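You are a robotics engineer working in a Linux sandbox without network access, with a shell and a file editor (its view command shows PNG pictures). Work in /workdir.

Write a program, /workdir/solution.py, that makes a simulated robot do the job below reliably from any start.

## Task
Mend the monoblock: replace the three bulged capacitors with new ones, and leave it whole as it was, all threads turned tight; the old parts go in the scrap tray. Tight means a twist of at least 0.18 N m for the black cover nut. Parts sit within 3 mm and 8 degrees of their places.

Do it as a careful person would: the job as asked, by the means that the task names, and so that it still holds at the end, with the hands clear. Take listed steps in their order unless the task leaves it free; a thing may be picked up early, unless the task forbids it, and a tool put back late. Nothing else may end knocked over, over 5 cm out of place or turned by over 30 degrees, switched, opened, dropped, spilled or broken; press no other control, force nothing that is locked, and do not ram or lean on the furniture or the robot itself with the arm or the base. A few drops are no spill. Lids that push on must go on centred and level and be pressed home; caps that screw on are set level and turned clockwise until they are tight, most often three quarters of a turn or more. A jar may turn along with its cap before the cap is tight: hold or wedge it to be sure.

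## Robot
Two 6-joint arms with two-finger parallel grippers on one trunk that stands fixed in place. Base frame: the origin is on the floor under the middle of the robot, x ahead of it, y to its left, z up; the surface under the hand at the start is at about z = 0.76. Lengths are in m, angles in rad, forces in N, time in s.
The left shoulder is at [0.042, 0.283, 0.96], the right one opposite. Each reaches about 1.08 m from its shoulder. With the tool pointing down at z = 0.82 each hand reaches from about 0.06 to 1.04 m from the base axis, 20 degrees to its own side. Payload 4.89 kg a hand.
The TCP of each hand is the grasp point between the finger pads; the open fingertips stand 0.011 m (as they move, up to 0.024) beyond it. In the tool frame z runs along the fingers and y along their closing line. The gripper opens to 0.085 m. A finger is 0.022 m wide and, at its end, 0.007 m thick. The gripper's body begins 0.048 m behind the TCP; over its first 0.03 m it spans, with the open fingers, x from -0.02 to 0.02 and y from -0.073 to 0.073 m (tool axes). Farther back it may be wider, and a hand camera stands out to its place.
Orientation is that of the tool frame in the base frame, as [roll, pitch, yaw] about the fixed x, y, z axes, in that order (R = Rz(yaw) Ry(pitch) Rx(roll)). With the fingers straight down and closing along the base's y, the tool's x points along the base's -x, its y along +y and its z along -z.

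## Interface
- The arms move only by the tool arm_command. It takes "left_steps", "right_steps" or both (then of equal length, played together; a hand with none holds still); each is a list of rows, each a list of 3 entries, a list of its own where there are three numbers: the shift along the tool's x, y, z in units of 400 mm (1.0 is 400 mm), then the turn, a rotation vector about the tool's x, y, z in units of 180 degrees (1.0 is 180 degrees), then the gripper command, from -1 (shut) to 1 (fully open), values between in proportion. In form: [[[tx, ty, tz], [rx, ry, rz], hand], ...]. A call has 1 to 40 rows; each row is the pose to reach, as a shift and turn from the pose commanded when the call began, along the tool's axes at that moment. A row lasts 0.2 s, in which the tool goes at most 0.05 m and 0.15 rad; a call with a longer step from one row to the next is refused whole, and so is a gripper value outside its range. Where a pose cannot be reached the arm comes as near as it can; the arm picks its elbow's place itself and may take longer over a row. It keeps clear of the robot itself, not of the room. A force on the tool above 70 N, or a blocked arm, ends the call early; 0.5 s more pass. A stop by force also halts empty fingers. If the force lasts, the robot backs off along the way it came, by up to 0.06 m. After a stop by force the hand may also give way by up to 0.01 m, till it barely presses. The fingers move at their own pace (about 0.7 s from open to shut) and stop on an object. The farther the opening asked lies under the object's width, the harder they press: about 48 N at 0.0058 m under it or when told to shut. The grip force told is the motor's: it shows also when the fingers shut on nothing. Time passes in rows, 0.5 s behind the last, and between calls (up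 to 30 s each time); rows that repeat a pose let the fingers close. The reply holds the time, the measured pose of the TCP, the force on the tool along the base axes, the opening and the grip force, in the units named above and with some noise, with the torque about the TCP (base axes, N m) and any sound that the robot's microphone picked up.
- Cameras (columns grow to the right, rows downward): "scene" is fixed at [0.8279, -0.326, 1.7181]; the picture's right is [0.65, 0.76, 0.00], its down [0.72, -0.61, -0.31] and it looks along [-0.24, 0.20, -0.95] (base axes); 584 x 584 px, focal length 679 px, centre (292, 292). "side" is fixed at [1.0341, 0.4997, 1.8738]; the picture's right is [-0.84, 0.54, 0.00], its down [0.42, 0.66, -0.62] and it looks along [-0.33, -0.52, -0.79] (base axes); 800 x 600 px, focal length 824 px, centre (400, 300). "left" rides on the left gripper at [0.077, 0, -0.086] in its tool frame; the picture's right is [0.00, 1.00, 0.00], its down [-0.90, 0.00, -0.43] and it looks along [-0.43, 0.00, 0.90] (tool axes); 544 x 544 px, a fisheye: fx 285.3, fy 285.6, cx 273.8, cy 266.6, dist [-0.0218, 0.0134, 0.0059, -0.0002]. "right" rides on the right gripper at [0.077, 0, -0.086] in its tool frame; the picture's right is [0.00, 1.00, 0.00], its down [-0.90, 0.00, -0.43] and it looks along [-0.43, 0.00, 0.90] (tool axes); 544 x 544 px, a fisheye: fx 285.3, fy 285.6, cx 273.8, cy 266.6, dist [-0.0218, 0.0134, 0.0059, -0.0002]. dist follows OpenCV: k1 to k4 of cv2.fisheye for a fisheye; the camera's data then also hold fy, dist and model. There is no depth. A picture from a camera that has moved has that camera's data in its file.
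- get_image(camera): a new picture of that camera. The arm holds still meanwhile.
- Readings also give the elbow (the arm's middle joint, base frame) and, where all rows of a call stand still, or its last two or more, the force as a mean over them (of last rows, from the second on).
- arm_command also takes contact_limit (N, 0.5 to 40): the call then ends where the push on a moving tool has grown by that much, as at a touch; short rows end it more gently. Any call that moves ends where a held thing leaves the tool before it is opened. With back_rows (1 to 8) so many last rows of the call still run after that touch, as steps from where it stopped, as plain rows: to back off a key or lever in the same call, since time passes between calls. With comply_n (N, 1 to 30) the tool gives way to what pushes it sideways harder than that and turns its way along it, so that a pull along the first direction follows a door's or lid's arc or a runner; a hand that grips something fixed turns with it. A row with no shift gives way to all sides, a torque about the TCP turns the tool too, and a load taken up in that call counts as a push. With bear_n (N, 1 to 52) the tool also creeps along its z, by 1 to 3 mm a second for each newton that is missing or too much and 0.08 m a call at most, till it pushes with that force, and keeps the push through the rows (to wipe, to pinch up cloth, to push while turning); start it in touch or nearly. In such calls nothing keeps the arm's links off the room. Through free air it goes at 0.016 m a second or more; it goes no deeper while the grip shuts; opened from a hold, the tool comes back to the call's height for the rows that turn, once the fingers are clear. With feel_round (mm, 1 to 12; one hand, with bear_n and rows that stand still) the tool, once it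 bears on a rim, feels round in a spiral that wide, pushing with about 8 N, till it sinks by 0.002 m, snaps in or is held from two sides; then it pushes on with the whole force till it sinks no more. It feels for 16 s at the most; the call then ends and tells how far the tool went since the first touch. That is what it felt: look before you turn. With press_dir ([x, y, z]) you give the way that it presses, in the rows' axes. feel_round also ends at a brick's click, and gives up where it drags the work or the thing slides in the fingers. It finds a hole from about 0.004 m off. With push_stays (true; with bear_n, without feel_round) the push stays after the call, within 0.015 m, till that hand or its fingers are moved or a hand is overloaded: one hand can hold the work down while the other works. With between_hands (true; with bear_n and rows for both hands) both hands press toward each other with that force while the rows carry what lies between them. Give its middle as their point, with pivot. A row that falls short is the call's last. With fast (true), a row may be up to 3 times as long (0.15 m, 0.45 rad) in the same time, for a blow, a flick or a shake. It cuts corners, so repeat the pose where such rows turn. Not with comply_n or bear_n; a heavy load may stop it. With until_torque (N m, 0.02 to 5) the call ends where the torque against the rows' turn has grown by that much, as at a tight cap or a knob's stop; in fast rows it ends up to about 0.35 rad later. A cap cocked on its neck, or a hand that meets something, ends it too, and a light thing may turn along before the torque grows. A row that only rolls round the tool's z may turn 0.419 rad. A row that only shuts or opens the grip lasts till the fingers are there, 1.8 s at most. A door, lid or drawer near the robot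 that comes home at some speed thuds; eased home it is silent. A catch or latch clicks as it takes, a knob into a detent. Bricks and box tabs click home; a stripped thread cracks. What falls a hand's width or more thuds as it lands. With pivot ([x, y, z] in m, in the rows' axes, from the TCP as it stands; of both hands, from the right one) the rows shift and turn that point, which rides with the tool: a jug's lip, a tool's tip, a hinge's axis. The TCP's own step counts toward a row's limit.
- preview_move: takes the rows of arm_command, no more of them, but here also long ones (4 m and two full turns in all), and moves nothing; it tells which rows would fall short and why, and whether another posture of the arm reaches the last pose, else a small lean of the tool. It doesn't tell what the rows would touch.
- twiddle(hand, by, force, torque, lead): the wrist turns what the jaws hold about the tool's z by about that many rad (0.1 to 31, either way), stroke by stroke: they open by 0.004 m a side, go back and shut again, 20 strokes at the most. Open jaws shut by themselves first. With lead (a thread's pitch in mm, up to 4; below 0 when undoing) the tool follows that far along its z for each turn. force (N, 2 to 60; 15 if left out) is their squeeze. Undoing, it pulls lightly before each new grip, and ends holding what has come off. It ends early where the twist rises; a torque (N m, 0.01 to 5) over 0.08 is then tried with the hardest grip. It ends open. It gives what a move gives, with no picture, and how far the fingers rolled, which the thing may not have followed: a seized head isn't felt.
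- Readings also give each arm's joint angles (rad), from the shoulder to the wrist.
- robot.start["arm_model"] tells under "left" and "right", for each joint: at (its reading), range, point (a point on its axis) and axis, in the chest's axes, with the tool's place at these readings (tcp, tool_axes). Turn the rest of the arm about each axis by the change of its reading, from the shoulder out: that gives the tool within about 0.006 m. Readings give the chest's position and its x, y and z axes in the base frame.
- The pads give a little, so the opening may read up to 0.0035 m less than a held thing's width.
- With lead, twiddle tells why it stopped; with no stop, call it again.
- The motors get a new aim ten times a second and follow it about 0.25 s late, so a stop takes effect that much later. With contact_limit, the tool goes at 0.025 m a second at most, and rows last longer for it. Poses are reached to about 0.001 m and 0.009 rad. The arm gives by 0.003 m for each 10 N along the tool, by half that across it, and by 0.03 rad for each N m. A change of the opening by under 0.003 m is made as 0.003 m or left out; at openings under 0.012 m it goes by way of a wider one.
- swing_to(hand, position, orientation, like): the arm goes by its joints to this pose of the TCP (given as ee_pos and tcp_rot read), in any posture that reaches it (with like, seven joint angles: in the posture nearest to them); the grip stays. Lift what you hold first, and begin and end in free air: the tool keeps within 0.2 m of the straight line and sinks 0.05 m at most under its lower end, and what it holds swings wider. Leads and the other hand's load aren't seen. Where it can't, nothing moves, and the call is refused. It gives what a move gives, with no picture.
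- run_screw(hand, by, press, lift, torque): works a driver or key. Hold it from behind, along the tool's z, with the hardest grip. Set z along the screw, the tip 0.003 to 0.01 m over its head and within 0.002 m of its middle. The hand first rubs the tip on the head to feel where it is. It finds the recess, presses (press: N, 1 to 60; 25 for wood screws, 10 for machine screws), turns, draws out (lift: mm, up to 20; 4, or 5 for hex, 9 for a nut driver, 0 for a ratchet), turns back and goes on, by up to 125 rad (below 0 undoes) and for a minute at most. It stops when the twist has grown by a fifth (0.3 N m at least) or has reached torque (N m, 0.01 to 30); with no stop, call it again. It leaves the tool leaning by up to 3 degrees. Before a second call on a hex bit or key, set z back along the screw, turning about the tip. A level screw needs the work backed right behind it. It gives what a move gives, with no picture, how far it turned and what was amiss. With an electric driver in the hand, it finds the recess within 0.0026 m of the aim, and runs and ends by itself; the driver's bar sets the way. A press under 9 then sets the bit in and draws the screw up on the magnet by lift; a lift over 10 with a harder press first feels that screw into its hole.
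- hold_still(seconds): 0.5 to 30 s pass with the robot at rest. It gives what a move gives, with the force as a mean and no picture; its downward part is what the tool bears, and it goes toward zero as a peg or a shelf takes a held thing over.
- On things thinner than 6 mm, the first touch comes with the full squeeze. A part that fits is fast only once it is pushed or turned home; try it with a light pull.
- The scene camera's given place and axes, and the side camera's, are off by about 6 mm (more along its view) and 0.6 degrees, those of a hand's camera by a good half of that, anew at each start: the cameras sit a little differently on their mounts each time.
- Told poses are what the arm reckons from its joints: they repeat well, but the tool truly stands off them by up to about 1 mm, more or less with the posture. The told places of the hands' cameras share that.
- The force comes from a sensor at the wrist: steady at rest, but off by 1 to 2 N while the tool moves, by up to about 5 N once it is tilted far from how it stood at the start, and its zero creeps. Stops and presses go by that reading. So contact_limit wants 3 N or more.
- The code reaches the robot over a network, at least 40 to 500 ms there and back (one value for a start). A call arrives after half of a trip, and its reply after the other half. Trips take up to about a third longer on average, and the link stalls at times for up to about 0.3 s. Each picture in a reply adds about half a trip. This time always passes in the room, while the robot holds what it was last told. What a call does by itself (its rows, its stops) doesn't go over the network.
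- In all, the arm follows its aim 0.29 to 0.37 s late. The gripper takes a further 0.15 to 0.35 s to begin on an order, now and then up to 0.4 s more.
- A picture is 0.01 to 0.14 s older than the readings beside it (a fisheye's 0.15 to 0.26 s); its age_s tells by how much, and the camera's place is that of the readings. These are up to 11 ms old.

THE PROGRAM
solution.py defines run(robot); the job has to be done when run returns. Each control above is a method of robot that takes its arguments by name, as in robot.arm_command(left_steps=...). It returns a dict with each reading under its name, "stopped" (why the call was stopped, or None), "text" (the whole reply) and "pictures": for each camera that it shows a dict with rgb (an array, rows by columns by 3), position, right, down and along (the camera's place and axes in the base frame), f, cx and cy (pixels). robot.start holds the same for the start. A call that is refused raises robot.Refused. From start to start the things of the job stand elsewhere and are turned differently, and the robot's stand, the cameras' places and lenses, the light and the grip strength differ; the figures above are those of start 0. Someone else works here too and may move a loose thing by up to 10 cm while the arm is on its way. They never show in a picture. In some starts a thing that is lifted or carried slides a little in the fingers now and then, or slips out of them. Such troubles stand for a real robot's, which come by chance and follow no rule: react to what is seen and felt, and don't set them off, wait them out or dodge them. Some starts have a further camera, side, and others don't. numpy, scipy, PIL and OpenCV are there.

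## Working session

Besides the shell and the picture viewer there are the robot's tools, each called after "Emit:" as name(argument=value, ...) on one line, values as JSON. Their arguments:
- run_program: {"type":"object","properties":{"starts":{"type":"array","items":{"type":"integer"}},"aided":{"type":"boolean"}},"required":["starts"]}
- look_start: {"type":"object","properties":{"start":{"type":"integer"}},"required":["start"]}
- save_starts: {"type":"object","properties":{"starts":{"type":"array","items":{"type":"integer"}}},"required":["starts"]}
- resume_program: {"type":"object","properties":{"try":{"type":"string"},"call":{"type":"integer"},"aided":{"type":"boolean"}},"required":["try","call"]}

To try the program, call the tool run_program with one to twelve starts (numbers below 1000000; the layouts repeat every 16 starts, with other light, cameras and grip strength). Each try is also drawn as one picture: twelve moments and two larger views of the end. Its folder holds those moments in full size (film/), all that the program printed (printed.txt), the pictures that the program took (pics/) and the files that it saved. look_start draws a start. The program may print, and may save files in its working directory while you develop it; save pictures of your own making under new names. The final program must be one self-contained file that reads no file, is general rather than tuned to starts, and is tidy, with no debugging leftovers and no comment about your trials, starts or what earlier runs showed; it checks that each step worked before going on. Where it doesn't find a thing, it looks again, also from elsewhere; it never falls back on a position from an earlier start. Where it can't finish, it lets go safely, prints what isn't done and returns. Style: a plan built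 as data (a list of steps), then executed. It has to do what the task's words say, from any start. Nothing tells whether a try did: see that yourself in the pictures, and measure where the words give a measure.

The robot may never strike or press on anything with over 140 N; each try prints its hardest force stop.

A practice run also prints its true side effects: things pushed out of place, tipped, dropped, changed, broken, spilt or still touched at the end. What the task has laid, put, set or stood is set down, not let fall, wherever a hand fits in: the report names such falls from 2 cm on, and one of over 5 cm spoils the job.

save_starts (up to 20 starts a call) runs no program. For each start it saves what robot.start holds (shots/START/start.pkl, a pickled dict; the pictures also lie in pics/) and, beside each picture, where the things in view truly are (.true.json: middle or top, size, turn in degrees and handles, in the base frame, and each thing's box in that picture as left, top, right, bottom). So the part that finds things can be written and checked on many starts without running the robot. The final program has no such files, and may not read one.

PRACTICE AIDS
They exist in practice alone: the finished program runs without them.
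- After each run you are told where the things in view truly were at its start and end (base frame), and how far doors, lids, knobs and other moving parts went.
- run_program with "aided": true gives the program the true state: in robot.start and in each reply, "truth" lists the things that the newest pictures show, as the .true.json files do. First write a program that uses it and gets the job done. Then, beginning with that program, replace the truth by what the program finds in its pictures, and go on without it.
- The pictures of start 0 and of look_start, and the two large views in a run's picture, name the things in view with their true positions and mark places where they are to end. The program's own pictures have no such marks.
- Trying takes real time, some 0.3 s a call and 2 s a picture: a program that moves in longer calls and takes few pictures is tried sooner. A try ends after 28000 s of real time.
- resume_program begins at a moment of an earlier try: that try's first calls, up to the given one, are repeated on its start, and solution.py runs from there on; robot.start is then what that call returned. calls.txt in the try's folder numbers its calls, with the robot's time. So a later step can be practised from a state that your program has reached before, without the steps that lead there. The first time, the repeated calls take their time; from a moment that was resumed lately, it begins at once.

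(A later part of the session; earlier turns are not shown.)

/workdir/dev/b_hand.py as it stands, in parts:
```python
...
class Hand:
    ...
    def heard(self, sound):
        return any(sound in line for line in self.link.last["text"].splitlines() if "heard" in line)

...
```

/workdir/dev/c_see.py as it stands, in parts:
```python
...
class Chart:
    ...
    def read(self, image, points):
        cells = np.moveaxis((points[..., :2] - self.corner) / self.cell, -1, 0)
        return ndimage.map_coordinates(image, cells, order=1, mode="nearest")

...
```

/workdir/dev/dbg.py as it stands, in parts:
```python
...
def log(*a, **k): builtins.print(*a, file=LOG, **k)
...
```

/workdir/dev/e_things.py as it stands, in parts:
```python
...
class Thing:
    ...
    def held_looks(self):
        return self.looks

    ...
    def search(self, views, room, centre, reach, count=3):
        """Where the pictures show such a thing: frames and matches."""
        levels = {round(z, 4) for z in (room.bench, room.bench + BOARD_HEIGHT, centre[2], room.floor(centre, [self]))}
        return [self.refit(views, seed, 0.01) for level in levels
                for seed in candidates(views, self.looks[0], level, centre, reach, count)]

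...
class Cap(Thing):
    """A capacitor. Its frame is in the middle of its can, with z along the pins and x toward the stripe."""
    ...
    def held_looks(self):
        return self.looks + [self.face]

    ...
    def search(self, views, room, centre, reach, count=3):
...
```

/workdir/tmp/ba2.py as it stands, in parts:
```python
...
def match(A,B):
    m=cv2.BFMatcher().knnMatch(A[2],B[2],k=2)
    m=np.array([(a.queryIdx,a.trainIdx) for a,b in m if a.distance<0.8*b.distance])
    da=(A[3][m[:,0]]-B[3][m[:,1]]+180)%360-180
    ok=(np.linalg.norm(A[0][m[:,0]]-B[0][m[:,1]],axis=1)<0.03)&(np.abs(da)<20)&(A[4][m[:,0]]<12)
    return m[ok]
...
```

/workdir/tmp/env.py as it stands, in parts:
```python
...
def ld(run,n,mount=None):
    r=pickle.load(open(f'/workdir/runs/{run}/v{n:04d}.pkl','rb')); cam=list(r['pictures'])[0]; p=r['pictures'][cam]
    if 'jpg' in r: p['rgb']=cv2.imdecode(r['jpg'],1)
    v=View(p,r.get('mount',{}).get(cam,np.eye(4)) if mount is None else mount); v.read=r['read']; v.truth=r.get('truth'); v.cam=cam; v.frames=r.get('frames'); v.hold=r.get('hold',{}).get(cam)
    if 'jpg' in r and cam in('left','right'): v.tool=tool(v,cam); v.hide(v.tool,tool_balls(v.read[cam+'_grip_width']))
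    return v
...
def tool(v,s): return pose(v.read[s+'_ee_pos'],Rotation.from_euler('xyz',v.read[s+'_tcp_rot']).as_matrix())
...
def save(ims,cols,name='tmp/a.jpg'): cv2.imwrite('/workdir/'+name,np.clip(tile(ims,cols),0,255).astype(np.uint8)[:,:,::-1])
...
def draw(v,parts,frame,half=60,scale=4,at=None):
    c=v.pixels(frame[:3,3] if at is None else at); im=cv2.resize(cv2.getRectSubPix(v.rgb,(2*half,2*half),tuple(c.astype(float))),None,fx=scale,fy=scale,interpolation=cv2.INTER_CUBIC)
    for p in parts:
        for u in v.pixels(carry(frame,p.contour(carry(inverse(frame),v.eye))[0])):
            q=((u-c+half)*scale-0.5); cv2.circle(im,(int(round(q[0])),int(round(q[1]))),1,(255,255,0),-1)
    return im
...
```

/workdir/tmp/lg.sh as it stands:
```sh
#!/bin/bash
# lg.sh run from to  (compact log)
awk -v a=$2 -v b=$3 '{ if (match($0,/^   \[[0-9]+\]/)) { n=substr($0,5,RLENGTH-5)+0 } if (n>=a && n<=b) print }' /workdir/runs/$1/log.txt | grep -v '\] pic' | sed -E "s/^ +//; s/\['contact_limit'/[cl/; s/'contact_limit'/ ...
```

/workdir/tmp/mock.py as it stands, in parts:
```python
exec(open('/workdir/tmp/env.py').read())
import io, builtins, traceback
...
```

Emit:
run_program(starts=[0,1,2,5,6,8,11,13], aided=true)

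```text
start 0: the program ran to its end; ended at 2749 s after 1924 calls; force stops 0; side effects: none; picture: runs/019_start0/film.png
truly, at the start (base frame, m): finned cover middle [0.738, -0.01, 0.835], turned -90.0 degrees; new capacitor middle [0.645, -0.253, 0.784], turned 47.0 degrees; new capacitor middle [0.845, -0.19, 0.778], turned -49.0 degrees; new capacitor middle [0.646, -0.162, 0.784], turned 46.0 degrees; black cover nut middle [0.738, 0.073, 0.855], turned -90.0 degrees; black cover nut middle [0.738, -0.093, 0.855], turned -90.0 degrees; scrap tray top [0.723, -0.342, 0.776], turned -90.0 degrees; scrap tray middle [0.723, -0.342, 0.784], turned -90.0 degrees; monoblock chassis middle [0.738, -0.007, 0.813], turned -90.0 degrees; teal job board middle [0.708, -0.03, 0.772], turned -90.0 degrees; cross screwdriver middle [0.94, 0.19, 0.775], turned -6.0 degrees; flat screwdriver middle [0.95, 0.135, 0.775], turned 5.0 degrees; sponge middle [0.9, -0.32, 0.776]; steel parts dish middle [0.92, 0.37, 0.781], turned -90.0 degrees; pliers middle [0.94, 0.042, 0.768], turned -10.0 degrees; insulating tape middle [0.89, -0.05, 0.769], turned -90.0 degrees
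truly, at the end (base frame, m): clamp bar middle [0.678, 0.369, 0.768], turned 0.0 degrees; finned cover middle [0.718, 0.219, 0.805], turned -179.0 degrees; new capacitor middle [0.76, 0.032, 0.805], turned -90.0 degrees; new capacitor middle [0.638, -0.109, 0.784], turned 0.0 degrees; new capacitor middle [0.76, -0.011, 0.805], turned -90.0 degrees; black cover nut middle [0.617, 0.118, 0.779], turned -54.0 degrees; black cover nut middle [0.618, -0.072, 0.779], turned -56.0 degrees; bulged capacitor middle [0.675, -0.323, 0.789], turned -179.0 degrees; bulged capacitor middle [0.763, -0.317, 0.789], turned 179.0 degrees; bulged capacitor middle [0.722, -0.324, 0.789], turned -179.0 degrees; scrap tray top [0.723, -0.342, 0.776], turned -90.0 degrees; teal job board middle [0.708, -0.03, 0.772], turned -90.0 degrees; monoblock chassis middle [0.738, -0.007, 0.813], turned -90.0 degrees; scrap tray middle [0.723, -0.342, 0.784], turned -90.0 degrees; block battery middle [0.87, -0.152, 0.768], turned -80.0 degrees; insulating tape middle [0.89, -0.05, 0.769], turned -90.0 degrees
fit a new capacitor: the new capacitor is no longer where it was
fit a new capacitor: the new capacitor is no longer where it was
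fit a new capacitor: the new capacitor is no longer where it was
fit a new capacitor: no new capacitor could be brought to its socket
fit a new capacitor: no new capacitor could be brought to its socket
fit a new capacitor: no new capacitor could be brought to its socket
fit a new capacitor: the new capacitor is no longer where it was
fit a new capacitor: no new capacitor could be brought to its socket
LEFT 6 t 2749.0

start 1: the program ran to its end; ended at 1700 s after 867 calls; force stops 0; side effects: none; picture: runs/019_start1/film.png
truly, at the start (base frame, m): finned cover middle [0.738, -0.06, 0.835], turned -90.0 degrees; new capacitor middle [0.641, -0.3, 0.784], turned 63.0 degrees; new capacitor middle [0.84, -0.198, 0.772], turned -6.0 degrees; new capacitor middle [0.644, 0.015, 0.784], turned 39.0 degrees; black cover nut middle [0.738, 0.023, 0.855], turned -90.0 degrees; black cover nut middle [0.738, -0.143, 0.855], turned -90.0 degrees; scrap tray top [0.723, -0.392, 0.776], turned -90.0 degrees; scrap tray middle [0.723, -0.392, 0.784], turned -90.0 degrees; monoblock chassis middle [0.738, -0.057, 0.813], turned -90.0 degrees; teal job board middle [0.708, -0.08, 0.772], turned -90.0 degrees; sponge middle [0.9, -0.37, 0.776]; block battery middle [0.87, -0.202, 0.768], turned -81.0 degrees; cross screwdriver middle [0.94, 0.14, 0.775], turned -6.0 degrees; flat screwdriver middle [0.95, 0.085, 0.775], turned 5.0 degrees
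truly, at the end (base frame, m): finned cover middle [0.737, -0.062, 0.835], turned -90.0 degrees; new capacitor middle [0.759, -0.103, 0.806], turned -90.0 degrees; new capacitor middle [0.76, -0.02, 0.806], turned -90.0 degrees; new capacitor middle [0.759, -0.061, 0.806], turned -90.0 degrees; black cover nut middle [0.738, 0.022, 0.855], turned 85.0 degrees; black cover nut middle [0.737, -0.144, 0.855], turned 20.0 degrees; bulged capacitor middle [0.676, -0.375, 0.789], turned 180.0 degrees; bulged capacitor middle [0.766, -0.367, 0.789], turned 180.0 degrees; bulged capacitor middle [0.722, -0.368, 0.789], turned -179.0 degrees; scrap tray top [0.723, -0.393, 0.776], turned -90.0 degrees; scrap tray middle [0.723, -0.393, 0.784], turned -90.0 degrees
LEFT 0 t 1699.5

start 2: the program ran to its end; ended at 1338 s after 801 calls; force stops 0; side effects: none; picture: runs/019_start2/film.png
truly, at the start (base frame, m): finned cover middle [0.838, -0.01, 0.835], turned -90.0 degrees; new capacitor middle [0.824, -0.142, 0.784], turned 87.0 degrees; new capacitor middle [0.736, -0.165, 0.784], turned -55.0 degrees; new capacitor middle [0.946, 0.022, 0.772], turned 31.0 degrees; black cover nut middle [0.838, 0.073, 0.855], turned -90.0 degrees; black cover nut middle [0.838, -0.093, 0.855], turned -90.0 degrees; scrap tray top [0.825, -0.326, 0.776], turned 70.0 degrees; scrap tray middle [0.825, -0.326, 0.784], turned 70.0 degrees; monoblock chassis middle [0.838, -0.007, 0.813], turned -90.0 degrees; teal job board middle [0.808, -0.03, 0.772], turned -90.0 degrees
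truly, at the end (base frame, m): clamp bar middle [0.728, 0.02, 0.78], turned -89.0 degrees; finned cover middle [0.816, -0.531, 0.793], turned -180.0 degrees; new capacitor middle [0.861, -0.053, 0.805], turned -90.0 degrees; new capacitor middle [0.861, 0.031, 0.806], turned -90.0 degrees; new capacitor middle [0.861, -0.01, 0.805], turned -90.0 degrees; black cover nut middle [0.719, 0.12, 0.779], turned -57.0 degrees; black cover nut middle [0.718, -0.079, 0.779], turned -151.0 degrees; bulged capacitor middle [0.81, -0.319, 0.789], turned -115.0 degrees; bulged capacitor middle [0.846, -0.331, 0.792], turned -111.0 degrees; bulged capacitor middle [0.793, -0.287, 0.789], turned -21.0 degrees; scrap tray top [0.825, -0.326, 0.776], turned 70.0 degrees; teal job board middle [0.809, -0.03, 0.772], turned -90.0 degrees; monoblock chassis middle [0.839, -0.007, 0.813], turned -90.0 degrees; insulating tape middle [0.99, -0.05, 0.769], turned -90.0 degrees; block battery middle [0.97, -0.152, 0.768], turned -80.0 degrees; pliers middle [1.04, 0.042, 0.768], turned -10.0 degrees
put the hold-down bar back: something is in the fingers' way to the hold-down bar
put the hold-down bar back: something is in the fingers' way to the hold-down bar
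put the hold-down bar back: something is in the fingers' way to the hold-down bar
put the hold-down bar back: something is in the fingers' way to the hold-down bar
put the hold-down bar back: something is in the fingers' way to the hold-down bar
put the hold-down bar back: something is in the fingers' way to the hold-down bar
LEFT 5 t 1338.0

start 5: the program ran to its end; ended at 1571 s after 831 calls; force stops 0; side effects: none; picture: runs/019_start5/film.png
truly, at the start (base frame, m): finned cover middle [0.788, -0.06, 0.835], turned -90.0 degrees; new capacitor middle [0.765, -0.199, 0.784], turned 46.0 degrees; new capacitor middle [0.7, -0.312, 0.784], turned 103.0 degrees; new capacitor middle [0.844, -0.225, 0.784], turned 112.0 degrees; black cover nut middle [0.788, 0.023, 0.855], turned -90.0 degrees; black cover nut middle [0.788, -0.143, 0.855], turned -90.0 degrees; scrap tray top [0.773, -0.392, 0.776], turned -90.0 degrees; scrap tray middle [0.773, -0.392, 0.784], turned -90.0 degrees; monoblock chassis middle [0.788, -0.057, 0.813], turned -90.0 degrees; sponge middle [0.95, -0.37, 0.776]; teal job board middle [0.758, -0.08, 0.772], turned -90.0 degrees
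truly, at the end (base frame, m): finned cover middle [0.789, -0.061, 0.835], turned -91.0 degrees; new capacitor middle [0.81, -0.103, 0.806], turned -91.0 degrees; new capacitor middle [0.811, -0.019, 0.805], turned -91.0 degrees; new capacitor middle [0.811, -0.061, 0.805], turned -91.0 degrees; black cover nut middle [0.79, 0.023, 0.855], turned -30.0 degrees; black cover nut middle [0.788, -0.143, 0.855], turned 18.0 degrees; bulged capacitor middle [0.727, -0.373, 0.789], turned 176.0 degrees; bulged capacitor middle [0.813, -0.366, 0.789], turned 180.0 degrees; bulged capacitor middle [0.772, -0.374, 0.789], turned -179.0 degrees; scrap tray top [0.773, -0.392, 0.776], turned -90.0 degrees; scrap tray middle [0.773, -0.392, 0.784], turned -90.0 degrees
LEFT 0 t 1570.4

start 6: the program ran to its end; ended at 1349 s after 822 calls; force stops 0; side effects: none; picture: runs/019_start6/film.png
truly, at the start (base frame, m): finned cover middle [0.738, -0.01, 0.835], turned -90.0 degrees; new capacitor middle [0.633, -0.151, 0.784], turned -80.0 degrees; new capacitor middle [0.636, -0.23, 0.784], turned 5.0 degrees; new capacitor middle [0.629, 0.007, 0.784], turned 45.0 degrees; black cover nut middle [0.738, 0.073, 0.855], turned -90.0 degrees; black cover nut middle [0.738, -0.093, 0.855], turned -90.0 degrees; scrap tray top [0.746, -0.342, 0.776], turned -64.0 degrees; scrap tray middle [0.746, -0.342, 0.784], turned -64.0 degrees; monoblock chassis middle [0.738, -0.007, 0.813], turned -90.0 degrees; teal job board middle [0.708, -0.03, 0.772], turned -90.0 degrees; sponge middle [0.9, -0.32, 0.776]
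truly, at the end (base frame, m): finned cover middle [0.738, -0.01, 0.835], turned -90.0 degrees; new capacitor middle [0.76, -0.01, 0.806], turned -90.0 degrees; new capacitor middle [0.76, 0.032, 0.806], turned -90.0 degrees; new capacitor middle [0.76, -0.053, 0.805], turned -90.0 degrees; black cover nut middle [0.738, 0.073, 0.855], turned 73.0 degrees; black cover nut middle [0.738, -0.093, 0.855], turned 24.0 degrees; bulged capacitor middle [0.698, -0.355, 0.789], turned -154.0 degrees; bulged capacitor middle [0.773, -0.3, 0.788], turned -154.0 degrees; bulged capacitor middle [0.745, -0.341, 0.794], turned -155.0 degrees; scrap tray top [0.746, -0.342, 0.776], turned -64.0 degrees; scrap tray middle [0.746, -0.342, 0.784], turned -64.0 degrees
LEFT 0 t 1348.9

start 8: the program ran to its end; ended at 1480 s after 797 calls; force stops 0; side effects: none; picture: runs/019_start8/film.png
truly, at the start (base frame, m): finned cover middle [0.788, -0.06, 0.835], turned -90.0 degrees; new capacitor middle [0.711, -0.192, 0.784], turned 91.0 degrees; new capacitor middle [0.896, -0.021, 0.772], turned -106.0 degrees; new capacitor middle [0.696, -0.273, 0.785], turned 13.0 degrees; black cover nut middle [0.788, 0.023, 0.855], turned -90.0 degrees; black cover nut middle [0.788, -0.143, 0.855], turned -90.0 degrees; scrap tray top [0.773, -0.392, 0.776], turned -90.0 degrees; scrap tray middle [0.773, -0.392, 0.784], turned -90.0 degrees; monoblock chassis middle [0.788, -0.056, 0.813], turned -90.0 degrees; teal job board middle [0.758, -0.08, 0.772], turned -90.0 degrees
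truly, at the end (base frame, m): finned cover middle [0.788, -0.06, 0.835], turned -90.0 degrees; new capacitor middle [0.811, -0.019, 0.806], turned -90.0 degrees; new capacitor middle [0.81, -0.102, 0.805], turned -90.0 degrees; new capacitor middle [0.81, -0.06, 0.806], turned -90.0 degrees; black cover nut middle [0.789, 0.023, 0.855], turned 98.0 degrees; black cover nut middle [0.788, -0.143, 0.855], turned 10.0 degrees; bulged capacitor middle [0.725, -0.418, 0.789], turned -180.0 degrees; bulged capacitor middle [0.82, -0.366, 0.789], turned 179.0 degrees; bulged capacitor middle [0.771, -0.366, 0.789], turned -179.0 degrees; scrap tray top [0.773, -0.392, 0.776], turned -90.0 degrees; scrap tray middle [0.773, -0.392, 0.784], turned -90.0 degrees; blue plastic tray lid middle [0.637, 0.675, 0.702], turned -87.0 degrees
LEFT 0 t 1479.8

start 11: the program ran to its end; ended at 933 s after 617 calls; force stops 0; side effects: none; picture: runs/019_start11/film.png
truly, at the start (base frame, m): finned cover middle [0.888, -0.11, 0.835], turned -90.0 degrees; new capacitor middle [0.986, -0.2, 0.778], turned -106.0 degrees; new capacitor middle [0.779, -0.14, 0.784], turned -10.0 degrees; new capacitor middle [0.787, -0.297, 0.784], turned 14.0 degrees; black cover nut middle [0.888, -0.027, 0.855], turned -90.0 degrees; black cover nut middle [0.888, -0.193, 0.855], turned -90.0 degrees; scrap tray top [0.873, -0.442, 0.776], turned -90.0 degrees; scrap tray middle [0.873, -0.442, 0.784], turned -90.0 degrees; teal job board middle [0.858, -0.13, 0.772], turned -90.0 degrees
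truly, at the end (base frame, m): clamp bar middle [0.766, 0.011, 0.78], turned -90.0 degrees; finned cover middle [0.867, -0.621, 0.793], turned -179.0 degrees; new capacitor middle [0.986, -0.2, 0.778], turned -106.0 degrees; new capacitor middle [0.776, -0.14, 0.785], turned -10.0 degrees; new capacitor middle [0.782, -0.296, 0.785], turned 13.0 degrees; black cover nut middle [0.793, 0.093, 0.779], turned -1.0 degrees; black cover nut middle [0.764, -0.22, 0.779], turned -147.0 degrees; bulged capacitor middle [0.819, -0.442, 0.794], turned 180.0 degrees; bulged capacitor middle [0.904, -0.11, 0.806], turned -89.0 degrees; bulged capacitor middle [0.905, -0.152, 0.806], turned -89.0 degrees; scrap tray top [0.867, -0.443, 0.776], turned -90.0 degrees; scrap tray middle [0.867, -0.443, 0.784], turned -90.0 degrees; teal job board middle [0.854, -0.13, 0.772], turned -91.0 degrees; block battery middle [1.02, -0.252, 0.768], turned -80.0 degrees; monoblock chassis middle [0.882, -0.107, 0.813], turned -89.0 degrees; sponge middle [1.05, -0.42, 0.776]
unscrew a cover nut: there is no free place for the cover nut
let go: there is no free place for the cover nut
let go: there is no free place for the cover nut
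let go: there is no free place for the cover nut
pull a bulged capacitor and scrap it: the fingers did not close on the bulged capacitor
pull a bulged capacitor and scrap it: the fingers did not close on the bulged capacitor
pull a bulged capacitor and scrap it: the fingers did not close on the bulged capacitor
pull a bulged capacitor and scrap it: the bulged capacitor does not come free
pull a bulged capacitor and scrap it: the bulged capacitor is no longer where it was
pull a bulged capacitor and scrap it: the bulged capacitor is no longer where it was
LEFT 11 t 933.3

start 13: the program ran to its end; ended at 1630 s after 860 calls; force stops 0; side effects: none; picture: runs/019_start13/film.png
truly, at the start (base frame, m): finned cover middle [0.788, -0.01, 0.835], turned -90.0 degrees; new capacitor middle [0.886, 0.026, 0.772], turned 1.0 degrees; new capacitor middle [0.689, -0.155, 0.784], turned 68.0 degrees; new capacitor middle [0.808, -0.246, 0.796], turned -94.0 degrees; black cover nut middle [0.788, 0.073, 0.855], turned -90.0 degrees; black cover nut middle [0.788, -0.093, 0.855], turned -90.0 degrees; scrap tray top [0.773, -0.342, 0.776], turned -90.0 degrees; scrap tray middle [0.773, -0.342, 0.784], turned -90.0 degrees; teal job board middle [0.758, -0.03, 0.772], turned -90.0 degrees; monoblock chassis middle [0.788, -0.007, 0.813], turned -90.0 degrees
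truly, at the end (base frame, m): finned cover middle [0.791, -0.005, 0.835], turned -90.0 degrees; new capacitor middle [0.812, -0.047, 0.806], turned -90.0 degrees; new capacitor middle [0.812, -0.006, 0.806], turned -90.0 degrees; new capacitor middle [0.812, 0.037, 0.806], turned -90.0 degrees; black cover nut middle [0.79, 0.078, 0.855], turned -73.0 degrees; black cover nut middle [0.79, -0.088, 0.855], turned 80.0 degrees; bulged capacitor middle [0.725, -0.324, 0.789], turned -179.0 degrees; bulged capacitor middle [0.821, -0.316, 0.789], turned 179.0 degrees; bulged capacitor middle [0.772, -0.317, 0.789], turned -180.0 degrees; scrap tray top [0.774, -0.341, 0.776], turned -90.0 degrees; scrap tray middle [0.774, -0.341, 0.784], turned -90.0 degrees
LEFT 0 t 1629.7
```

```bash
cd /workdir; grep -E '^==|^!!' runs/019_start1/log.txt | cut -c1-100; echo; grep -E '^==|^!!' runs/019_start0/log.txt | tail -14 | cut -c1-100; grep -E '^==|^!!' runs/019_start11/log.txt | cut -c1-100
```

```text
== step 0 find the monoblock call 0 wall 0
== step 1 look the bench over call 4 wall 5
== step 2 unscrew a cover nut call 38 wall 94
== step 3 unscrew a cover nut call 110 wall 386
== step 4 lift off the cover call 184 wall 620
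== step 5 lift off the hold-down bar call 209 wall 668
== step 6 pull a bulged capacitor and scrap it call 236 wall 713
== step 7 pull a bulged capacitor and scrap it call 283 wall 858
== step 8 pull a bulged capacitor and scrap it call 328 wall 1026
== step 9 fit a new capacitor call 370 wall 1184
== step 10 fit a new capacitor call 519 wall 1703
== step 11 fit a new capacitor call 578 wall 1936
== step 12 put the hold-down bar back call 662 wall 2229
== step 13 put the cover back call 695 wall 2311
== step 14 screw a cover nut tight call 724 wall 2396
== step 15 screw a cover nut tight call 795 wall 2760
== step 16 take the hands clear call 866 wall 3071
!! LEFT 0 t 1699.5

== step 7 pull a bulged capacitor and scrap it call 278 wall 756
== step 8 pull a bulged capacitor and scrap it call 324 wall 879
== step 9 fit a new capacitor call 369 wall 1029
!! fit a new capacitor: the new capacitor is no longer where it was
!! fit a new capacitor: the new capacitor is no longer where it was
== step 10 fit a new capacitor call 474 wall 1281
== step 11 fit a new capacitor call 536 wall 1424
!! fit a new capacitor: the new capacitor is no longer where it was
!! fit a new capacitor: no new capacitor could be brought to its socket
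!! fit a new capacitor: no new capacitor could be brought to its socket
!! fit a new capacitor: no new capacitor could be brought to its socket
!! fit a new capacitor: the new capacitor is no longer where it was
!! fit a new capacitor: no new capacitor could be brought to its socket
!! LEFT 6 t 2749.0
== step 0 find the monoblock call 0 wall 0
== step 1 look the bench over call 4 wall 5
== step 2 unscrew a cover nut call 38 wall 79
== step 3 unscrew a cover nut call 107 wall 330
!! unscrew a cover nut: there is no free place for the cover nut
!! let go: there is no free place for the cover nut
!! let go: there is no free place for the cover nut
!! let go: there is no free place for the cover nut
== step 4 lift off the cover call 391 wall 1184
== step 5 lift off the hold-down bar call 419 wall 1240
== step 6 pull a bulged capacitor and scrap it call 446 wall 1285
!! pull a bulged capacitor and scrap it: the fingers did not close on the bulged capacitor
!! pull a bulged capacitor and scrap it: the fingers did not close on the bulged capacitor
!! pull a bulged capacitor and scrap it: the fingers did not close on the bulged capacitor
!! pull a bulged capacitor and scrap it: the bulged capacitor does not come free
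!! pull a bulged capacitor and scrap it: the bulged capacitor is no longer where it was
!! pull a bulged capacitor and scrap it: the bulged capacitor is no longer where it was
!! LEFT 11 t 933.3
```

View /workdir/runs/019_start1/film.png

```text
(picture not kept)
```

```bash
cd /workdir && cat > tmp/hl.sh <<'E'
#!/bin/bash
# hl.sh run from to  (high-level log)
awk -v a=$2 -v b=$3 '{ if (match($0,/^   \[[0-9]+\]/)) { n=substr($0,5,RLENGTH-5)+0; if ($0 ~ /heard|out of reach/ && n>=a && n<=b) { match($0,/heard[^\x27]*|out of reach/); print n, substr($0,RSTART,RLENGTH)} } else if (n>=a && n<=b) print n, $0 }' /workdir/runs/$1/log.txt | sed -E "s/ +/ /g; s/ z\[[-0. ]*1\. ?\]//g; s/arr[0-9]+ //g; s/ capacitor/C/g; s/ -> $//; s/0\.([0-9]{3})[0-9]/.\1/g" | cut -c1-${4:-150}
E
chmod +x tmp/hl.sh; tmp/hl.sh 019_start0 369 680
```

```text
369 locate right scrap tray<.722 -.342 .772 y-0.0>
369 contents
369 == step 9 fit a newC call 369 wall 1029
375 locate right newC<.845 -.189 .776 y0.0 z[-0.01 0.05 1. ]>
375 examine -> (newC<.845 -.189 .776 y0.0> False) 
375 choose newC<.845 -.189 .776 y0.0> [] [] -> None cpu 0.0
375 choose newC<.845 -.189 .776 y0.0> -> (right <-.011 -.003 .017 y-165.0 z[ 0.67 0.18 -0.72]> .038) cpu 0.4
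377 sight newC<.845 -.189 .776 y0.0> -> None m0.37
377 !! fit a newC: the newC is no longer where it was
386 locate right newC<.845 -.189 .776 y0.0 z[-0. 0.05 1. ]>
386 examine -> (newC<.845 -.189 .776 y-0.0> False) 
386 choose newC<.845 -.189 .776 y-0.0> [] [] -> None cpu 0.0
386 choose newC<.845 -.189 .776 y-0.0> -> (right <-.012 .000 .017 y-180.0 z[ 0.7 0. -0.72]> .038) cpu 0.4
388 sight newC<.845 -.189 .776 y-0.0> -> None m0.47
388 !! fit a newC: the newC is no longer where it was
394 locate right newC<.845 -.189 .775 y0.0 z[-0.03 0.05 1. ]>
394 examine -> (newC<.845 -.189 .776 y0.0> False) 
394 choose newC<.845 -.189 .776 y0.0> [] [] -> None cpu 0.0
394 choose newC<.845 -.189 .776 y0.0> -> (right <-.010 -.006 .017 y-150.0 z[ 0.6 0.35 -0.72]> .038) cpu 0.3
396 sight newC<.845 -.189 .776 y0.0> -> <.843 -.189 .776 y-0.0> m0.52
403 hold newC match 0.15 shift [0. 0. 0.] turn [0. 0. 0.]
409 lower right <.717 -.451 .773 y-90.0 z[1. 0. 0.]> .000 -> -.000 
412 set_down right -> True 
418 locate right newC<.643 -.250 .785 y-45.4 z[ 0.75 -0.66 0.01]>
418 examine -> (newC<.643 -.250 .785 y-41.6 z[ 0.75 -0.66 0. ]> False) 
418 choose newC<.643 -.250 .785 y-41.6 z[ 0.75 -0.66 0. ]> -> (right <-.013 -.000 -.014 y0.0 z[0.73 0. 0.68]> .038) cpu 0.1
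420 sight newC<.643 -.250 .785 y-41.6 z[ 0.75 -0.66 0. ]> -> <.644 -.250 .785 y137.8 z[ 0.74 -0.67 -0. ]> m0.59
427 hold newC match 0.40 shift [0.03 0.05 0. ] turn [ 0. -0.03 0. ]
427 read_stripe <.644 -.250 .803 y-99.9 z[ 0.75 -0.66 0. ]> -> <.644 -.250 .803 y-125.3 z[ 0.75 -0.66 0. ]> 
429 hold newC match 0.29 shift [0. 0. 0.] turn [0. 0. 0.]
429 sight foam strip<.757 -.210 .772 y0.1> -> <.758 -.210 .772 y0.2> m0.82
435 lower right <.758 -.239 .800 y90.2> .007 -> -.000 
438 set_down right -> True 
438 stand right -> True 
444 locate right newC<.758 -.238 .799 y90.2 z[ 0. 0.01 -1. ]>
444 read_stripe <.758 -.238 .799 y0.0> -> <.758 -.238 .799 y94.2> 
444 examine -> (newC<.758 -.238 .799 y94.2> True) 
450 locate right chassis<.737 -.010 .772 y-0.1> [0.022 0.042 0.052]
450 socket .042 -> <.022 .042 .037 y90.0> 
450 choose newC<.758 -.238 .799 y94.2> -> (right <-.001 -.000 -.016 y-165.0 z[0.06 0.02 1. ]> .038) cpu 0.2
452 sight newC<.758 -.238 .799 y94.2> -> <.758 -.237 .799 y94.2> m0.59
460 hold newC match 0.32 shift [-1.1 0.02 -0.14] turn [ 0. 0.23 -0. ]
460 sight chassis<.737 -.010 .772 y-0.1> -> <.737 -.009 .772 y-0.1> m0.83
464 lower right <.760 .031 .809 y89.9> .007 -> .006 
465 heard: snap
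474 locate right chassis<.737 -.010 .772 y-0.0> [0.022 0.042 0.052]
474 == step 10 fit a newC call 474 wall 1281
480 locate right newC<.644 -.158 .785 y-41.8 z[ 0.72 -0.7 0.01]>
480 examine -> (newC<.644 -.158 .784 y136.4 z[ 0.72 -0.69 -0. ]> False) 
480 choose newC<.644 -.158 .784 y136.4 z[ 0.72 -0.69 -0. ]> -> (right <-.014 .000 -.011 y0.0 z[0.79 0. 0.61]> .038) cpu 0.1
482 sight newC<.644 -.158 .784 y136.4 z[ 0.72 -0.69 -0. ]> -> <.646 -.159 .784 y136.3 z[ 0.73 -0.69 -0. ]> m0.53
489 hold newC match 0.40 shift [0.17 0.04 0.08] turn [ 0. -0.1 0. ]
489 read_stripe <.644 -.158 .804 y1.4 z[ 0.72 -0.69 0. ]> -> <.644 -.158 .804 y-130.4 z[ 0.72 -0.69 0. ]> 
491 hold newC match 0.30 shift [0. 0. 0.] turn [0. 0. 0.]
491 sight foam strip<.757 -.210 .772 y0.1> -> <.758 -.210 .772 y-0.0> m0.91
497 lower right <.758 -.163 .800 y90.0> .007 -> .001 
500 set_down right -> True 
500 stand right -> True 
506 locate right newC<.758 -.162 .800 y90.0 z[-0.02 -0.03 -1. ]>
506 read_stripe <.758 -.162 .800 y0.0> -> <.758 -.162 .800 y94.9> 
506 examine -> (newC<.758 -.162 .800 y94.9> True) 
512 locate right chassis<.738 -.010 .771 y0.0> [0.022 0. 0.052]
512 socket .000 -> <.022 .000 .037 y90.0> 
512 choose newC<.758 -.162 .800 y94.9> -> (right <-.000 -.001 -.016 y-120.0 z[0.03 0.05 1. ]> .038) cpu 0.1
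514 sight newC<.758 -.162 .800 y94.9> -> <.757 -.161 .800 y94.9> m0.44
520 hold newC match 0.47 shift [-0.22 0.02 0.61] turn [ 0. 0.01 -0. ]
520 sight chassis<.738 -.010 .771 y0.0> -> <.737 -.009 .771 y0.0> m0.78
526 lower right <.760 -.010 .808 y90.0> .007 -> .005 
527 heard: snap
536 locate right chassis<.738 -.010 .771 y-0.0> [0.022 0. 0.052]
536 == step 11 fit a newC call 536 wall 1424
542 locate right newC<.717 -.451 .773 y-3.8 z[ 1. -0.02 0.03]>
542 examine -> (newC<.717 -.451 .773 y-1.0 z[ 1. -0.02 0. ]> False) 
542 choose newC<.717 -.451 .773 y-1.0 z[ 1. -0.02 0. ]> -> (right <-.014 .000 -.011 y0.0 z[0.79 0. 0.61]> .038) cpu 0.1
544 sight newC<.717 -.451 .773 y-1.0 z[ 1. -0.02 0. ]> -> <.717 -.451 .773 y-174.0 z[ 1. -0.02 -0. ]> m0.54
552 hold newC match 0.51 shift [-0.36 0.04 0.44] turn [0. 0.67 0. ]
552 read_stripe <.717 -.451 .791 y179.7 z[ 1. -0.02 -0.01]> -> None 
552 stand right -> False 
554 hold newC match 0.47 shift [-0.59 0.02 0.16] turn [-0. -0.52 -0. ]
560 lower right <.637 -.111 .785 y-60.0 z[0.87 0.5 0. ]> .000 -> -.000 
563 set_down right -> True 
569 locate right newC<.637 -.112 .784 y30.3 z[0.86 0.5 0.02]>
569 examine -> (newC<.637 -.112 .784 y30.5 z[0.86 0.51 0. ]> False) 
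569 choose newC<.637 -.112 .784 y30.5 z[0.86 0.51 0. ]> -> (right <-.014 -.000 -.013 y0.0 z[0.79 0. 0.61]> .038) cpu 0.1
571 sight newC<.637 -.112 .784 y30.5 z[0.86 0.51 0. ]> -> <.637 -.110 .784 y-149.0 z[ 0.86 0.5 -0. ]> m0.58
579 hold newC match 0.44 shift [-1.17 0.02 0.19] turn [-0. 0.05 -0. ]
579 read_stripe <.638 -.111 .803 y-26.1 z[0.86 0.5 0. ]> -> None 
579 stand right -> False 
581 hold newC match 0.46 shift [-0.31 0.02 0.27] turn [-0. -0.21 -0. ]
584 lower right <.637 -.111 .785 y120.0 z[0.87 0.5 0. ]> .000 -> -.000 
587 set_down right -> True 
593 locate right newC<.636 -.112 .784 y29.4 z[0.87 0.49 0.02]>
593 examine -> (newC<.636 -.112 .784 y29.5 z[0.87 0.49 0. ]> False) 
593 choose newC<.636 -.112 .784 y29.5 z[0.87 0.49 0. ]> -> (right <-.014 .000 -.011 y0.0 z[0.79 0. 0.61]> .038) cpu 0.1
595 sight newC<.636 -.112 .784 y29.5 z[0.87 0.49 0. ]> -> <.637 -.111 .784 y-151.8 z[ 0.87 0.48 -0. ]> m0.55
600 hold newC match 0.48 shift [-1.2 0.03 0.26] turn [-0. 0.54 -0. ]
600 read_stripe <.637 -.112 .803 y-126.7 z[ 0.87 0.49 -0.01]> -> None 
600 stand right -> False 
602 hold newC match 0.46 shift [-0.4 0.02 0.26] turn [-0. -0.23 -0. ]
608 lower right <.637 -.111 .785 y120.0 z[0.87 0.5 0. ]> .000 -> .000 
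611 set_down right -> True 
617 locate right newC<.636 -.112 .784 y29.1 z[0.87 0.49 0.02]>
617 examine -> (newC<.636 -.112 .784 y29.3 z[0.87 0.49 0. ]> False) 
617 choose newC<.636 -.112 .784 y29.3 z[0.87 0.49 0. ]> -> (right <-.014 .000 -.011 y0.0 z[0.79 0. 0.61]> .038) cpu 0.1
619 sight newC<.636 -.112 .784 y29.3 z[0.87 0.49 0. ]> -> <.638 -.110 .784 y-151.6 z[ 0.87 0.49 -0. ]> m0.61
624 hold newC match 0.48 shift [-1.19 0.02 0.25] turn [-0. 0.45 -0. ]
624 read_stripe <.637 -.112 .803 y-115.3 z[ 0.87 0.48 -0.01]> -> None 
624 stand right -> False 
626 hold newC match 0.46 shift [-0.4 0.02 0.3 ] turn [-0. -0.01 -0. ]
629 lower right <.637 -.111 .785 y120.0 z[0.87 0.5 0. ]> .000 -> -.000 
632 set_down right -> True 
```

```bash
cd /workdir && cat > tmp/t1.py <<'E'
exec(open('/workdir/tmp/env.py').read())
import re
ims=[]; cap=Cap('blue')
for s in (0,1,2,5,6,8,13):
    L=open(f'runs/019_start{s}/log.txt').read().split('\n'); k=0
    for i,l in enumerate(L):
        if 'read_stripe' in l and 'hold' in L[i-1]:
            n=int(re.search(r'\[(\d+)\]',L[i-2]).group(1)); v=ld(f'019_start{s}',n); f=v.tool@v.hold[1]
            k+=1
            if k>4: continue
            im=draw(v,cap.held_looks(),f,62,1.6); cv2.putText(im,'%d %d %s'%(s,n,'None' if 'None' in l else 'ok')+L[i-1].split('match')[1][:5],(2,14),0,0.5,(255,255,255),1); ims.append(im)
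save(ims,6)
E
python3 tmp/t1.py
```

```text
(no output)
```

View /workdir/tmp/a.jpg

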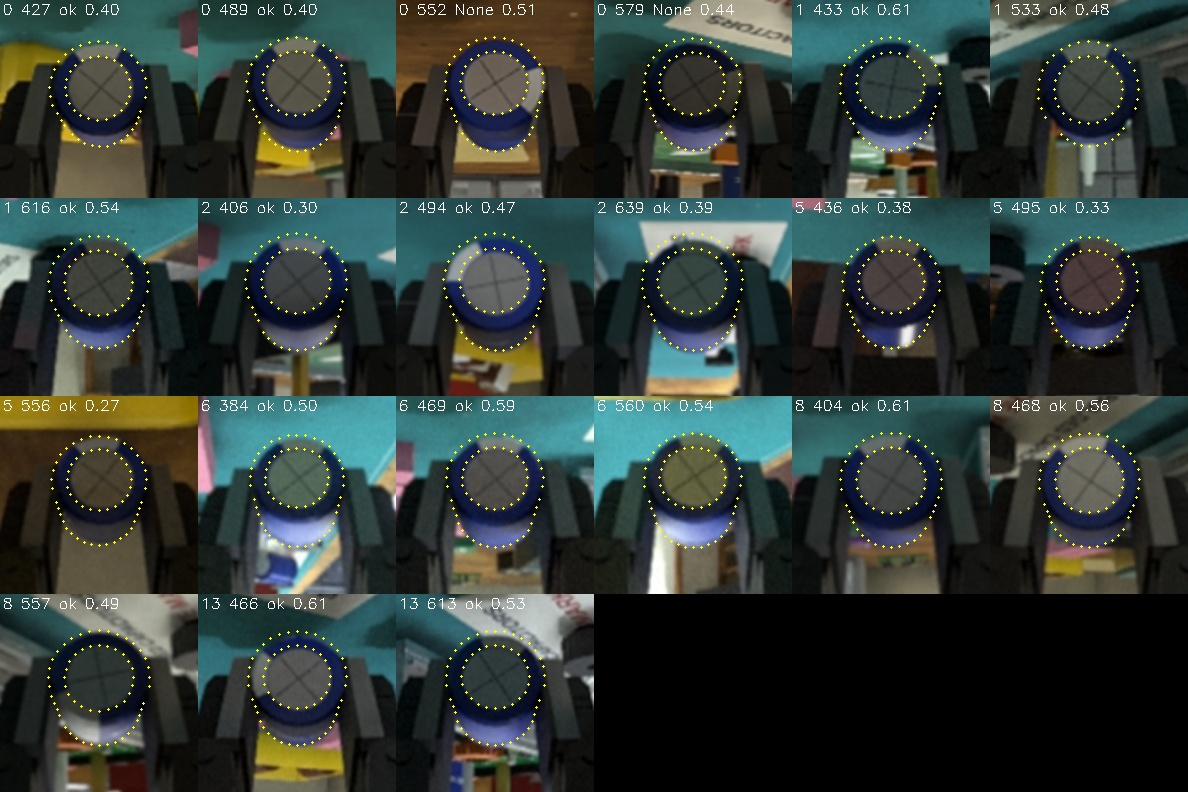

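```bash
cd /workdir && n=$(grep -E '^== step 12' runs/019_start2/log.txt | awk '{print $(NF-2)}'); tmp/lg.sh 019_start2 $n $((n+22)) | tail -22;  grep -n "hold-down bar" runs/019_start2/log.txt | head -9 | cut -c1-170; tmp/lg.sh 019_start11 255 292 | cut -c1-140
```

```text
locate right chassis<0.8386 -0.0107 0.7708 y-0.0> [ 0.022 -0.042  0.052] ->  
== step 12 put the hold-down bar back call 684 wall 1916
[685] 1158.0 R n2 0.8613 -0.0107 0.8919 y-1.525 F 0.6 0.1 0.2 Tz -0.01 w 0.0851 0.0  
[687] 1160.2 R n6 0.8606 -0.0108 0.8918 y0.477 F 0.7 0.4 0.5 Tz 0.02 w 0.0851 0.0  
[689] 1162.5 R n6 0.8610 -0.0108 0.8920 y2.477 F 0.3 0.4 -0.1 Tz -0.02 w 0.0851 0.1  
locate right chassis<0.8385 -0.0103 0.7709 y-0.2> [0.022 0.    0.022] ->  
[691] 1165.0 R n5 0.7274 0.0198 0.8260 y2.582 F 0.8 0.6 0.4 Tz 0.0 w 0.0851 0.1  
[693] 1167.3 R n6 0.7278 0.0196 0.8264 y0.585 F 0.7 -0.1 0.9 Tz -0.03 w 0.0851 0.1  
[695] 1169.5 R n6 0.7277 0.0197 0.8262 y-1.419 F 0.7 0.5 0.1 Tz -0.01 w 0.0851 0.0  
locate right hold-down bar<0.7154 0.0083 0.7700 y0.2> ->  
choose hold-down bar<0.7154 0.0083 0.7700 y0.2> arr10 arr10 -> (right <0.0000 0.0000 0.0312 y-90.0> 0.0210) cpu 0.0
[697] 1177.0 R n24 0.7156 0.0080 0.8415 y1.573 F 1.0 1.1 -0.1 Tz 0.0 w 0.0216 0.0  
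sight hold-down bar<0.7154 0.0083 0.7700 y0.2> -> <0.7142 0.0089 0.7700 y-0.1> m0.42
[699] 1178.7 R n2 0.7156 0.0081 0.8231 y1.571 F 0.4 0.5 0.6 Tz 0.01 w 0.0216 0.0 {cl: 5} 
[700] 1180.7 R n8 0.7155 0.0080 0.8126 y1.571 F 0.3 0.1 1.4 Tz 0.0 w 0.0216 0.0 {cl: 4.0} STOP7 the force on the tool changed by as much
!! put the hold-down bar back: something is in the fingers' way to the hold-down bar
[701] 1181.7 R n1 0.7156 0.0080 0.8126 y1.571 F 0.4 0.7 0.2 Tz 0.0 w 0.0216 0.0  
[702] 1183.2 R n1 0.7157 0.0079 0.8126 y1.571 F 0.9 1.0 0.4 Tz 0.0 w 0.0295 0.1  
[703] 1185.2 R n6 0.7155 0.0079 0.8424 y1.571 F 0.4 0.8 0.1 Tz -0.03 w 0.0295 0.1 {cl: 15} 
[704] 1187.6 R n8 0.8611 -0.0103 0.8919 y2.475 F 0.6 0.8 -0.2 Tz -0.01 w 0.0851 0.1  
[706] 1189.9 R n6 0.8612 -0.0101 0.8923 y0.474 F 0.3 0.0 0.4 Tz -0.02 w 0.0851 0.1  
246:== step 5 lift off the hold-down bar call 202 wall 633
253:   locate right hold-down bar<0.8600 -0.0102 0.8260 y0.1 z[0. 0. 1.]> ->  
254:   choose hold-down bar<0.8600 -0.0102 0.8260 y0.1 z[0. 0. 1.]> arr10 arr10 -> (right <0.0000 0.0000 0.0312 y-90.0 z[ 0.  0. -1.]> 0.0210) cpu 0.0
264:   hold hold-down bar match 0.26 shift [0. 0. 0.] turn [0. 0. 0.]
277:   sight hold-down bar<0.7275 0.0199 0.7715 y0.3 z[0. 0. 1.]> -> <0.7270 0.0202 0.7715 y0.8 z[-0.  0.  1.]> m0.58
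881:== step 12 put the hold-down bar back call 684 wall 1916
895:   locate right hold-down bar<0.7154 0.0083 0.7700 y0.2 z[0. 0. 1.]> ->  
896:   choose hold-down bar<0.7154 0.0083 0.7700 y0.2 z[0. 0. 1.]> arr10 arr10 -> (right <0.0000 0.0000 0.0312 y-90.0 z[ 0.  0. -1.]> 0.0210) cpu 0.0
899:   sight hold-down bar<0.7154 0.0083 0.7700 y0.2 z[0. 0. 1.]> -> <0.7142 0.0089 0.7700 y-0.1 z[-0.  0.  1.]> m0.42
[255] 466.6 R n2 0.7669 0.0284 0.8077 y1.016 F -6.7 -2.6 11.2 Tz 0.07 w 0.0241 35.5  
[256] 467.9 R n9 0.7676 0.0287 0.8081 y1.016 F -0.9 0.1 1.6 Tz 0.03 w 0.0241 36.3 {cl: 3.0} STOP3 the force on the tool changed by as much
lower right <0.7683 0.0303 0.7732 y90.0> 0.0000 -> 0.0066 
[257] 468.8 R n1 0.7677 0.0284 0.8228 y1.016 F 0.2 0.7 -0.5 Tz -0.01 w 0.0241 36.2  
[258] 472.1 R n13 0.7703 -0.0013 0.8207 y2.584 F 0.2 0.6 -0.2 Tz 0.04 w 0.0241 35.3  
hold cover nut match 0.28 shift [0. 0. 0.] turn [0. 0. 0.]
[260] 473.2 R n1 0.7704 -0.0012 0.8207 y2.582 F 0.3 0.5 -0.1 Tz 0.04 w 0.0241 36.9  
[261] 474.8 R n3 0.7701 -0.0012 0.8080 y2.582 F 0.5 0.4 0.7 Tz 0.03 w 0.0241 36.2 {cl: 5} STOP3 the force on the tool changed by as much
lower right <0.7683 0.0003 0.7732 y180.0> 0.0000 -> 0.0065 
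[262] 475.7 R n1 0.7703 -0.0011 0.8228 y2.582 F 0.3 0.3 -0.6 Tz 0.02 w 0.0241 36.0  
[263] 477.6 R n6 0.7906 -0.0008 0.8212 y2.582 F 0.4 0.4 0.2 Tz 0.04 w 0.0241 36.1  
hold cover nut match 0.08 shift [0. 0. 0.] turn [0. 0. 0.]
[265] 478.7 R n1 0.7907 -0.0008 0.8213 y2.582 F 0.2 0.3 0.3 Tz 0.05 w 0.0241 35.4  
[266] 480.0 R n3 0.7905 -0.0010 0.8078 y2.584 F -0.5 0.1 2.9 Tz 0.05 w 0.0241 36.1 {cl: 5} 
[267] 481.1 R n2 0.7905 -0.0010 0.8078 y2.584 F -1.7 -0.3 5.9 Tz 0.06 w 0.0241 36.1  
[268] 482.2 R n2 0.7906 -0.0008 0.8078 y2.582 F -1.6 -2.6 8.2 Tz 0.07 w 0.0241 35.9  
[269] 483.3 R n2 0.7906 -0.0007 0.8078 y2.582 F -2.2 -2.9 10.1 Tz 0.08 w 0.0241 35.4  
[270] 484.4 R n9 0.7907 -0.0008 0.8078 y2.582 F 0.5 0.7 1.1 Tz 0.05 w 0.0241 36.0 {cl: 3.0} STOP2 the force on the tool changed by as much
lower right <0.7883 0.0003 0.7732 y180.0> 0.0000 -> 0.0063 
[271] 485.3 R n1 0.7896 -0.0004 0.8221 y2.582 F 0.2 0.4 -0.5 Tz 0.03 w 0.0241 35.7  
[272] 487.2 R n6 0.7692 -0.0203 0.8211 y2.582 F 0.0 0.7 -0.1 Tz 0.04 w 0.0241 36.5  
hold cover nut match 0.29 shift [0. 0. 0.] turn [0. 0. 0.]
[274] 488.3 R n1 0.7694 -0.0203 0.8211 y2.582 F 0.2 0.8 -0.2 Tz 0.04 w 0.0241 36.3  
[275] 489.6 R n3 0.7694 -0.0205 0.8079 y2.584 F -1.0 0.0 3.7 Tz 0.05 w 0.0241 36.1 {cl: 5} 
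[276] 490.7 R n2 0.7696 -0.0205 0.8079 y2.584 F -4.1 1.1 7.4 Tz 0.06 w 0.0241 35.9  
[277] 491.8 R n2 0.7698 -0.0206 0.8079 y2.584 F -4.7 1.1 8.9 Tz 0.05 w 0.0241 35.5  
[278] 492.9 R n2 0.7699 -0.0206 0.8079 y2.584 F -5.8 0.6 13.0 Tz 0.04 w 0.0241 35.1  
[279] 494.1 R n9 0.7710 -0.0213 0.8081 y2.583 F -0.2 1.0 1.0 Tz 0.06 w 0.0241 36.4 {cl: 3.0} STOP3 the force on the tool changed by as much
lower right <0.7683 -0.0197 0.7732 y180.0> 0.0000 -> 0.0066 
[280] 495.0 R n1 0.7722 -0.0214 0.8226 y2.582 F 0.3 0.5 -0.5 Tz 0.03 w 0.0241 36.5  
set_down right arr5172 arr5172 -> False 
!! unscrew a cover nut: there is no free place for the cover nut
[281] 497.1 R n2 0.7812 0.0087 0.8212 y2.583 F 0.1 0.2 -0.5 Tz 0.04 w 0.0241 36.5  
hold cover nut match 0.19 shift [0. 0. 0.] turn [0. 0. 0.]
[283] 498.2 R n1 0.7811 0.0087 0.8212 y2.582 F 0.1 0.1 -0.8 Tz 0.04 w 0.0241 35.8  
[284] 499.9 R n3 0.7809 0.0088 0.8076 y2.582 F 0.4 0.3 0.9 Tz 0.05 w 0.0241 36.1 {cl: 5} STOP3 the force on the tool changed by as much
lower right <0.7783 0.0103 0.7732 y180.0> 0.0000 -> 0.0061 
[285] 500.8 R n1 0.7808 0.0085 0.8230 y2.582 F 0.3 0.5 -0.5 Tz 0.03 w 0.0241 35.7  
[286] 502.7 R n6 0.7802 -0.0112 0.8217 y2.582 F 0.1 0.1 0.3 Tz 0.06 w 0.0241 35.3  
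hold cover nut match 0.23 shift [0. 0. 0.] turn [0. 0. 0.]
[288] 503.8 R n1 0.7802 -0.0111 0.8218 y2.582 F 0.4 0.2 0.3 Tz 0.06 w 0.0241 35.8  
[289] 505.1 R n3 0.7801 -0.0112 0.8080 y2.583 F -0.4 0.4 2.7 Tz 0.06 w 0.0241 36.2 {cl: 5} 
[290] 506.2 R n2 0.7801 -0.0112 0.8080 y2.582 F -0.7 0.3 5.0 Tz 0.06 w 0.0241 36.0  
[291] 507.3 R n2 0.7804 -0.0109 0.8080 y2.582 F -4.1 -3.2 8.6 Tz 0.06 w 0.0241 36.3  
[292] 508.4 R n2 0.7804 -0.0109 0.8080 y2.582 F -2.7 -3.0 10.4 Tz 0.06 w 0.0241 35.8  
```

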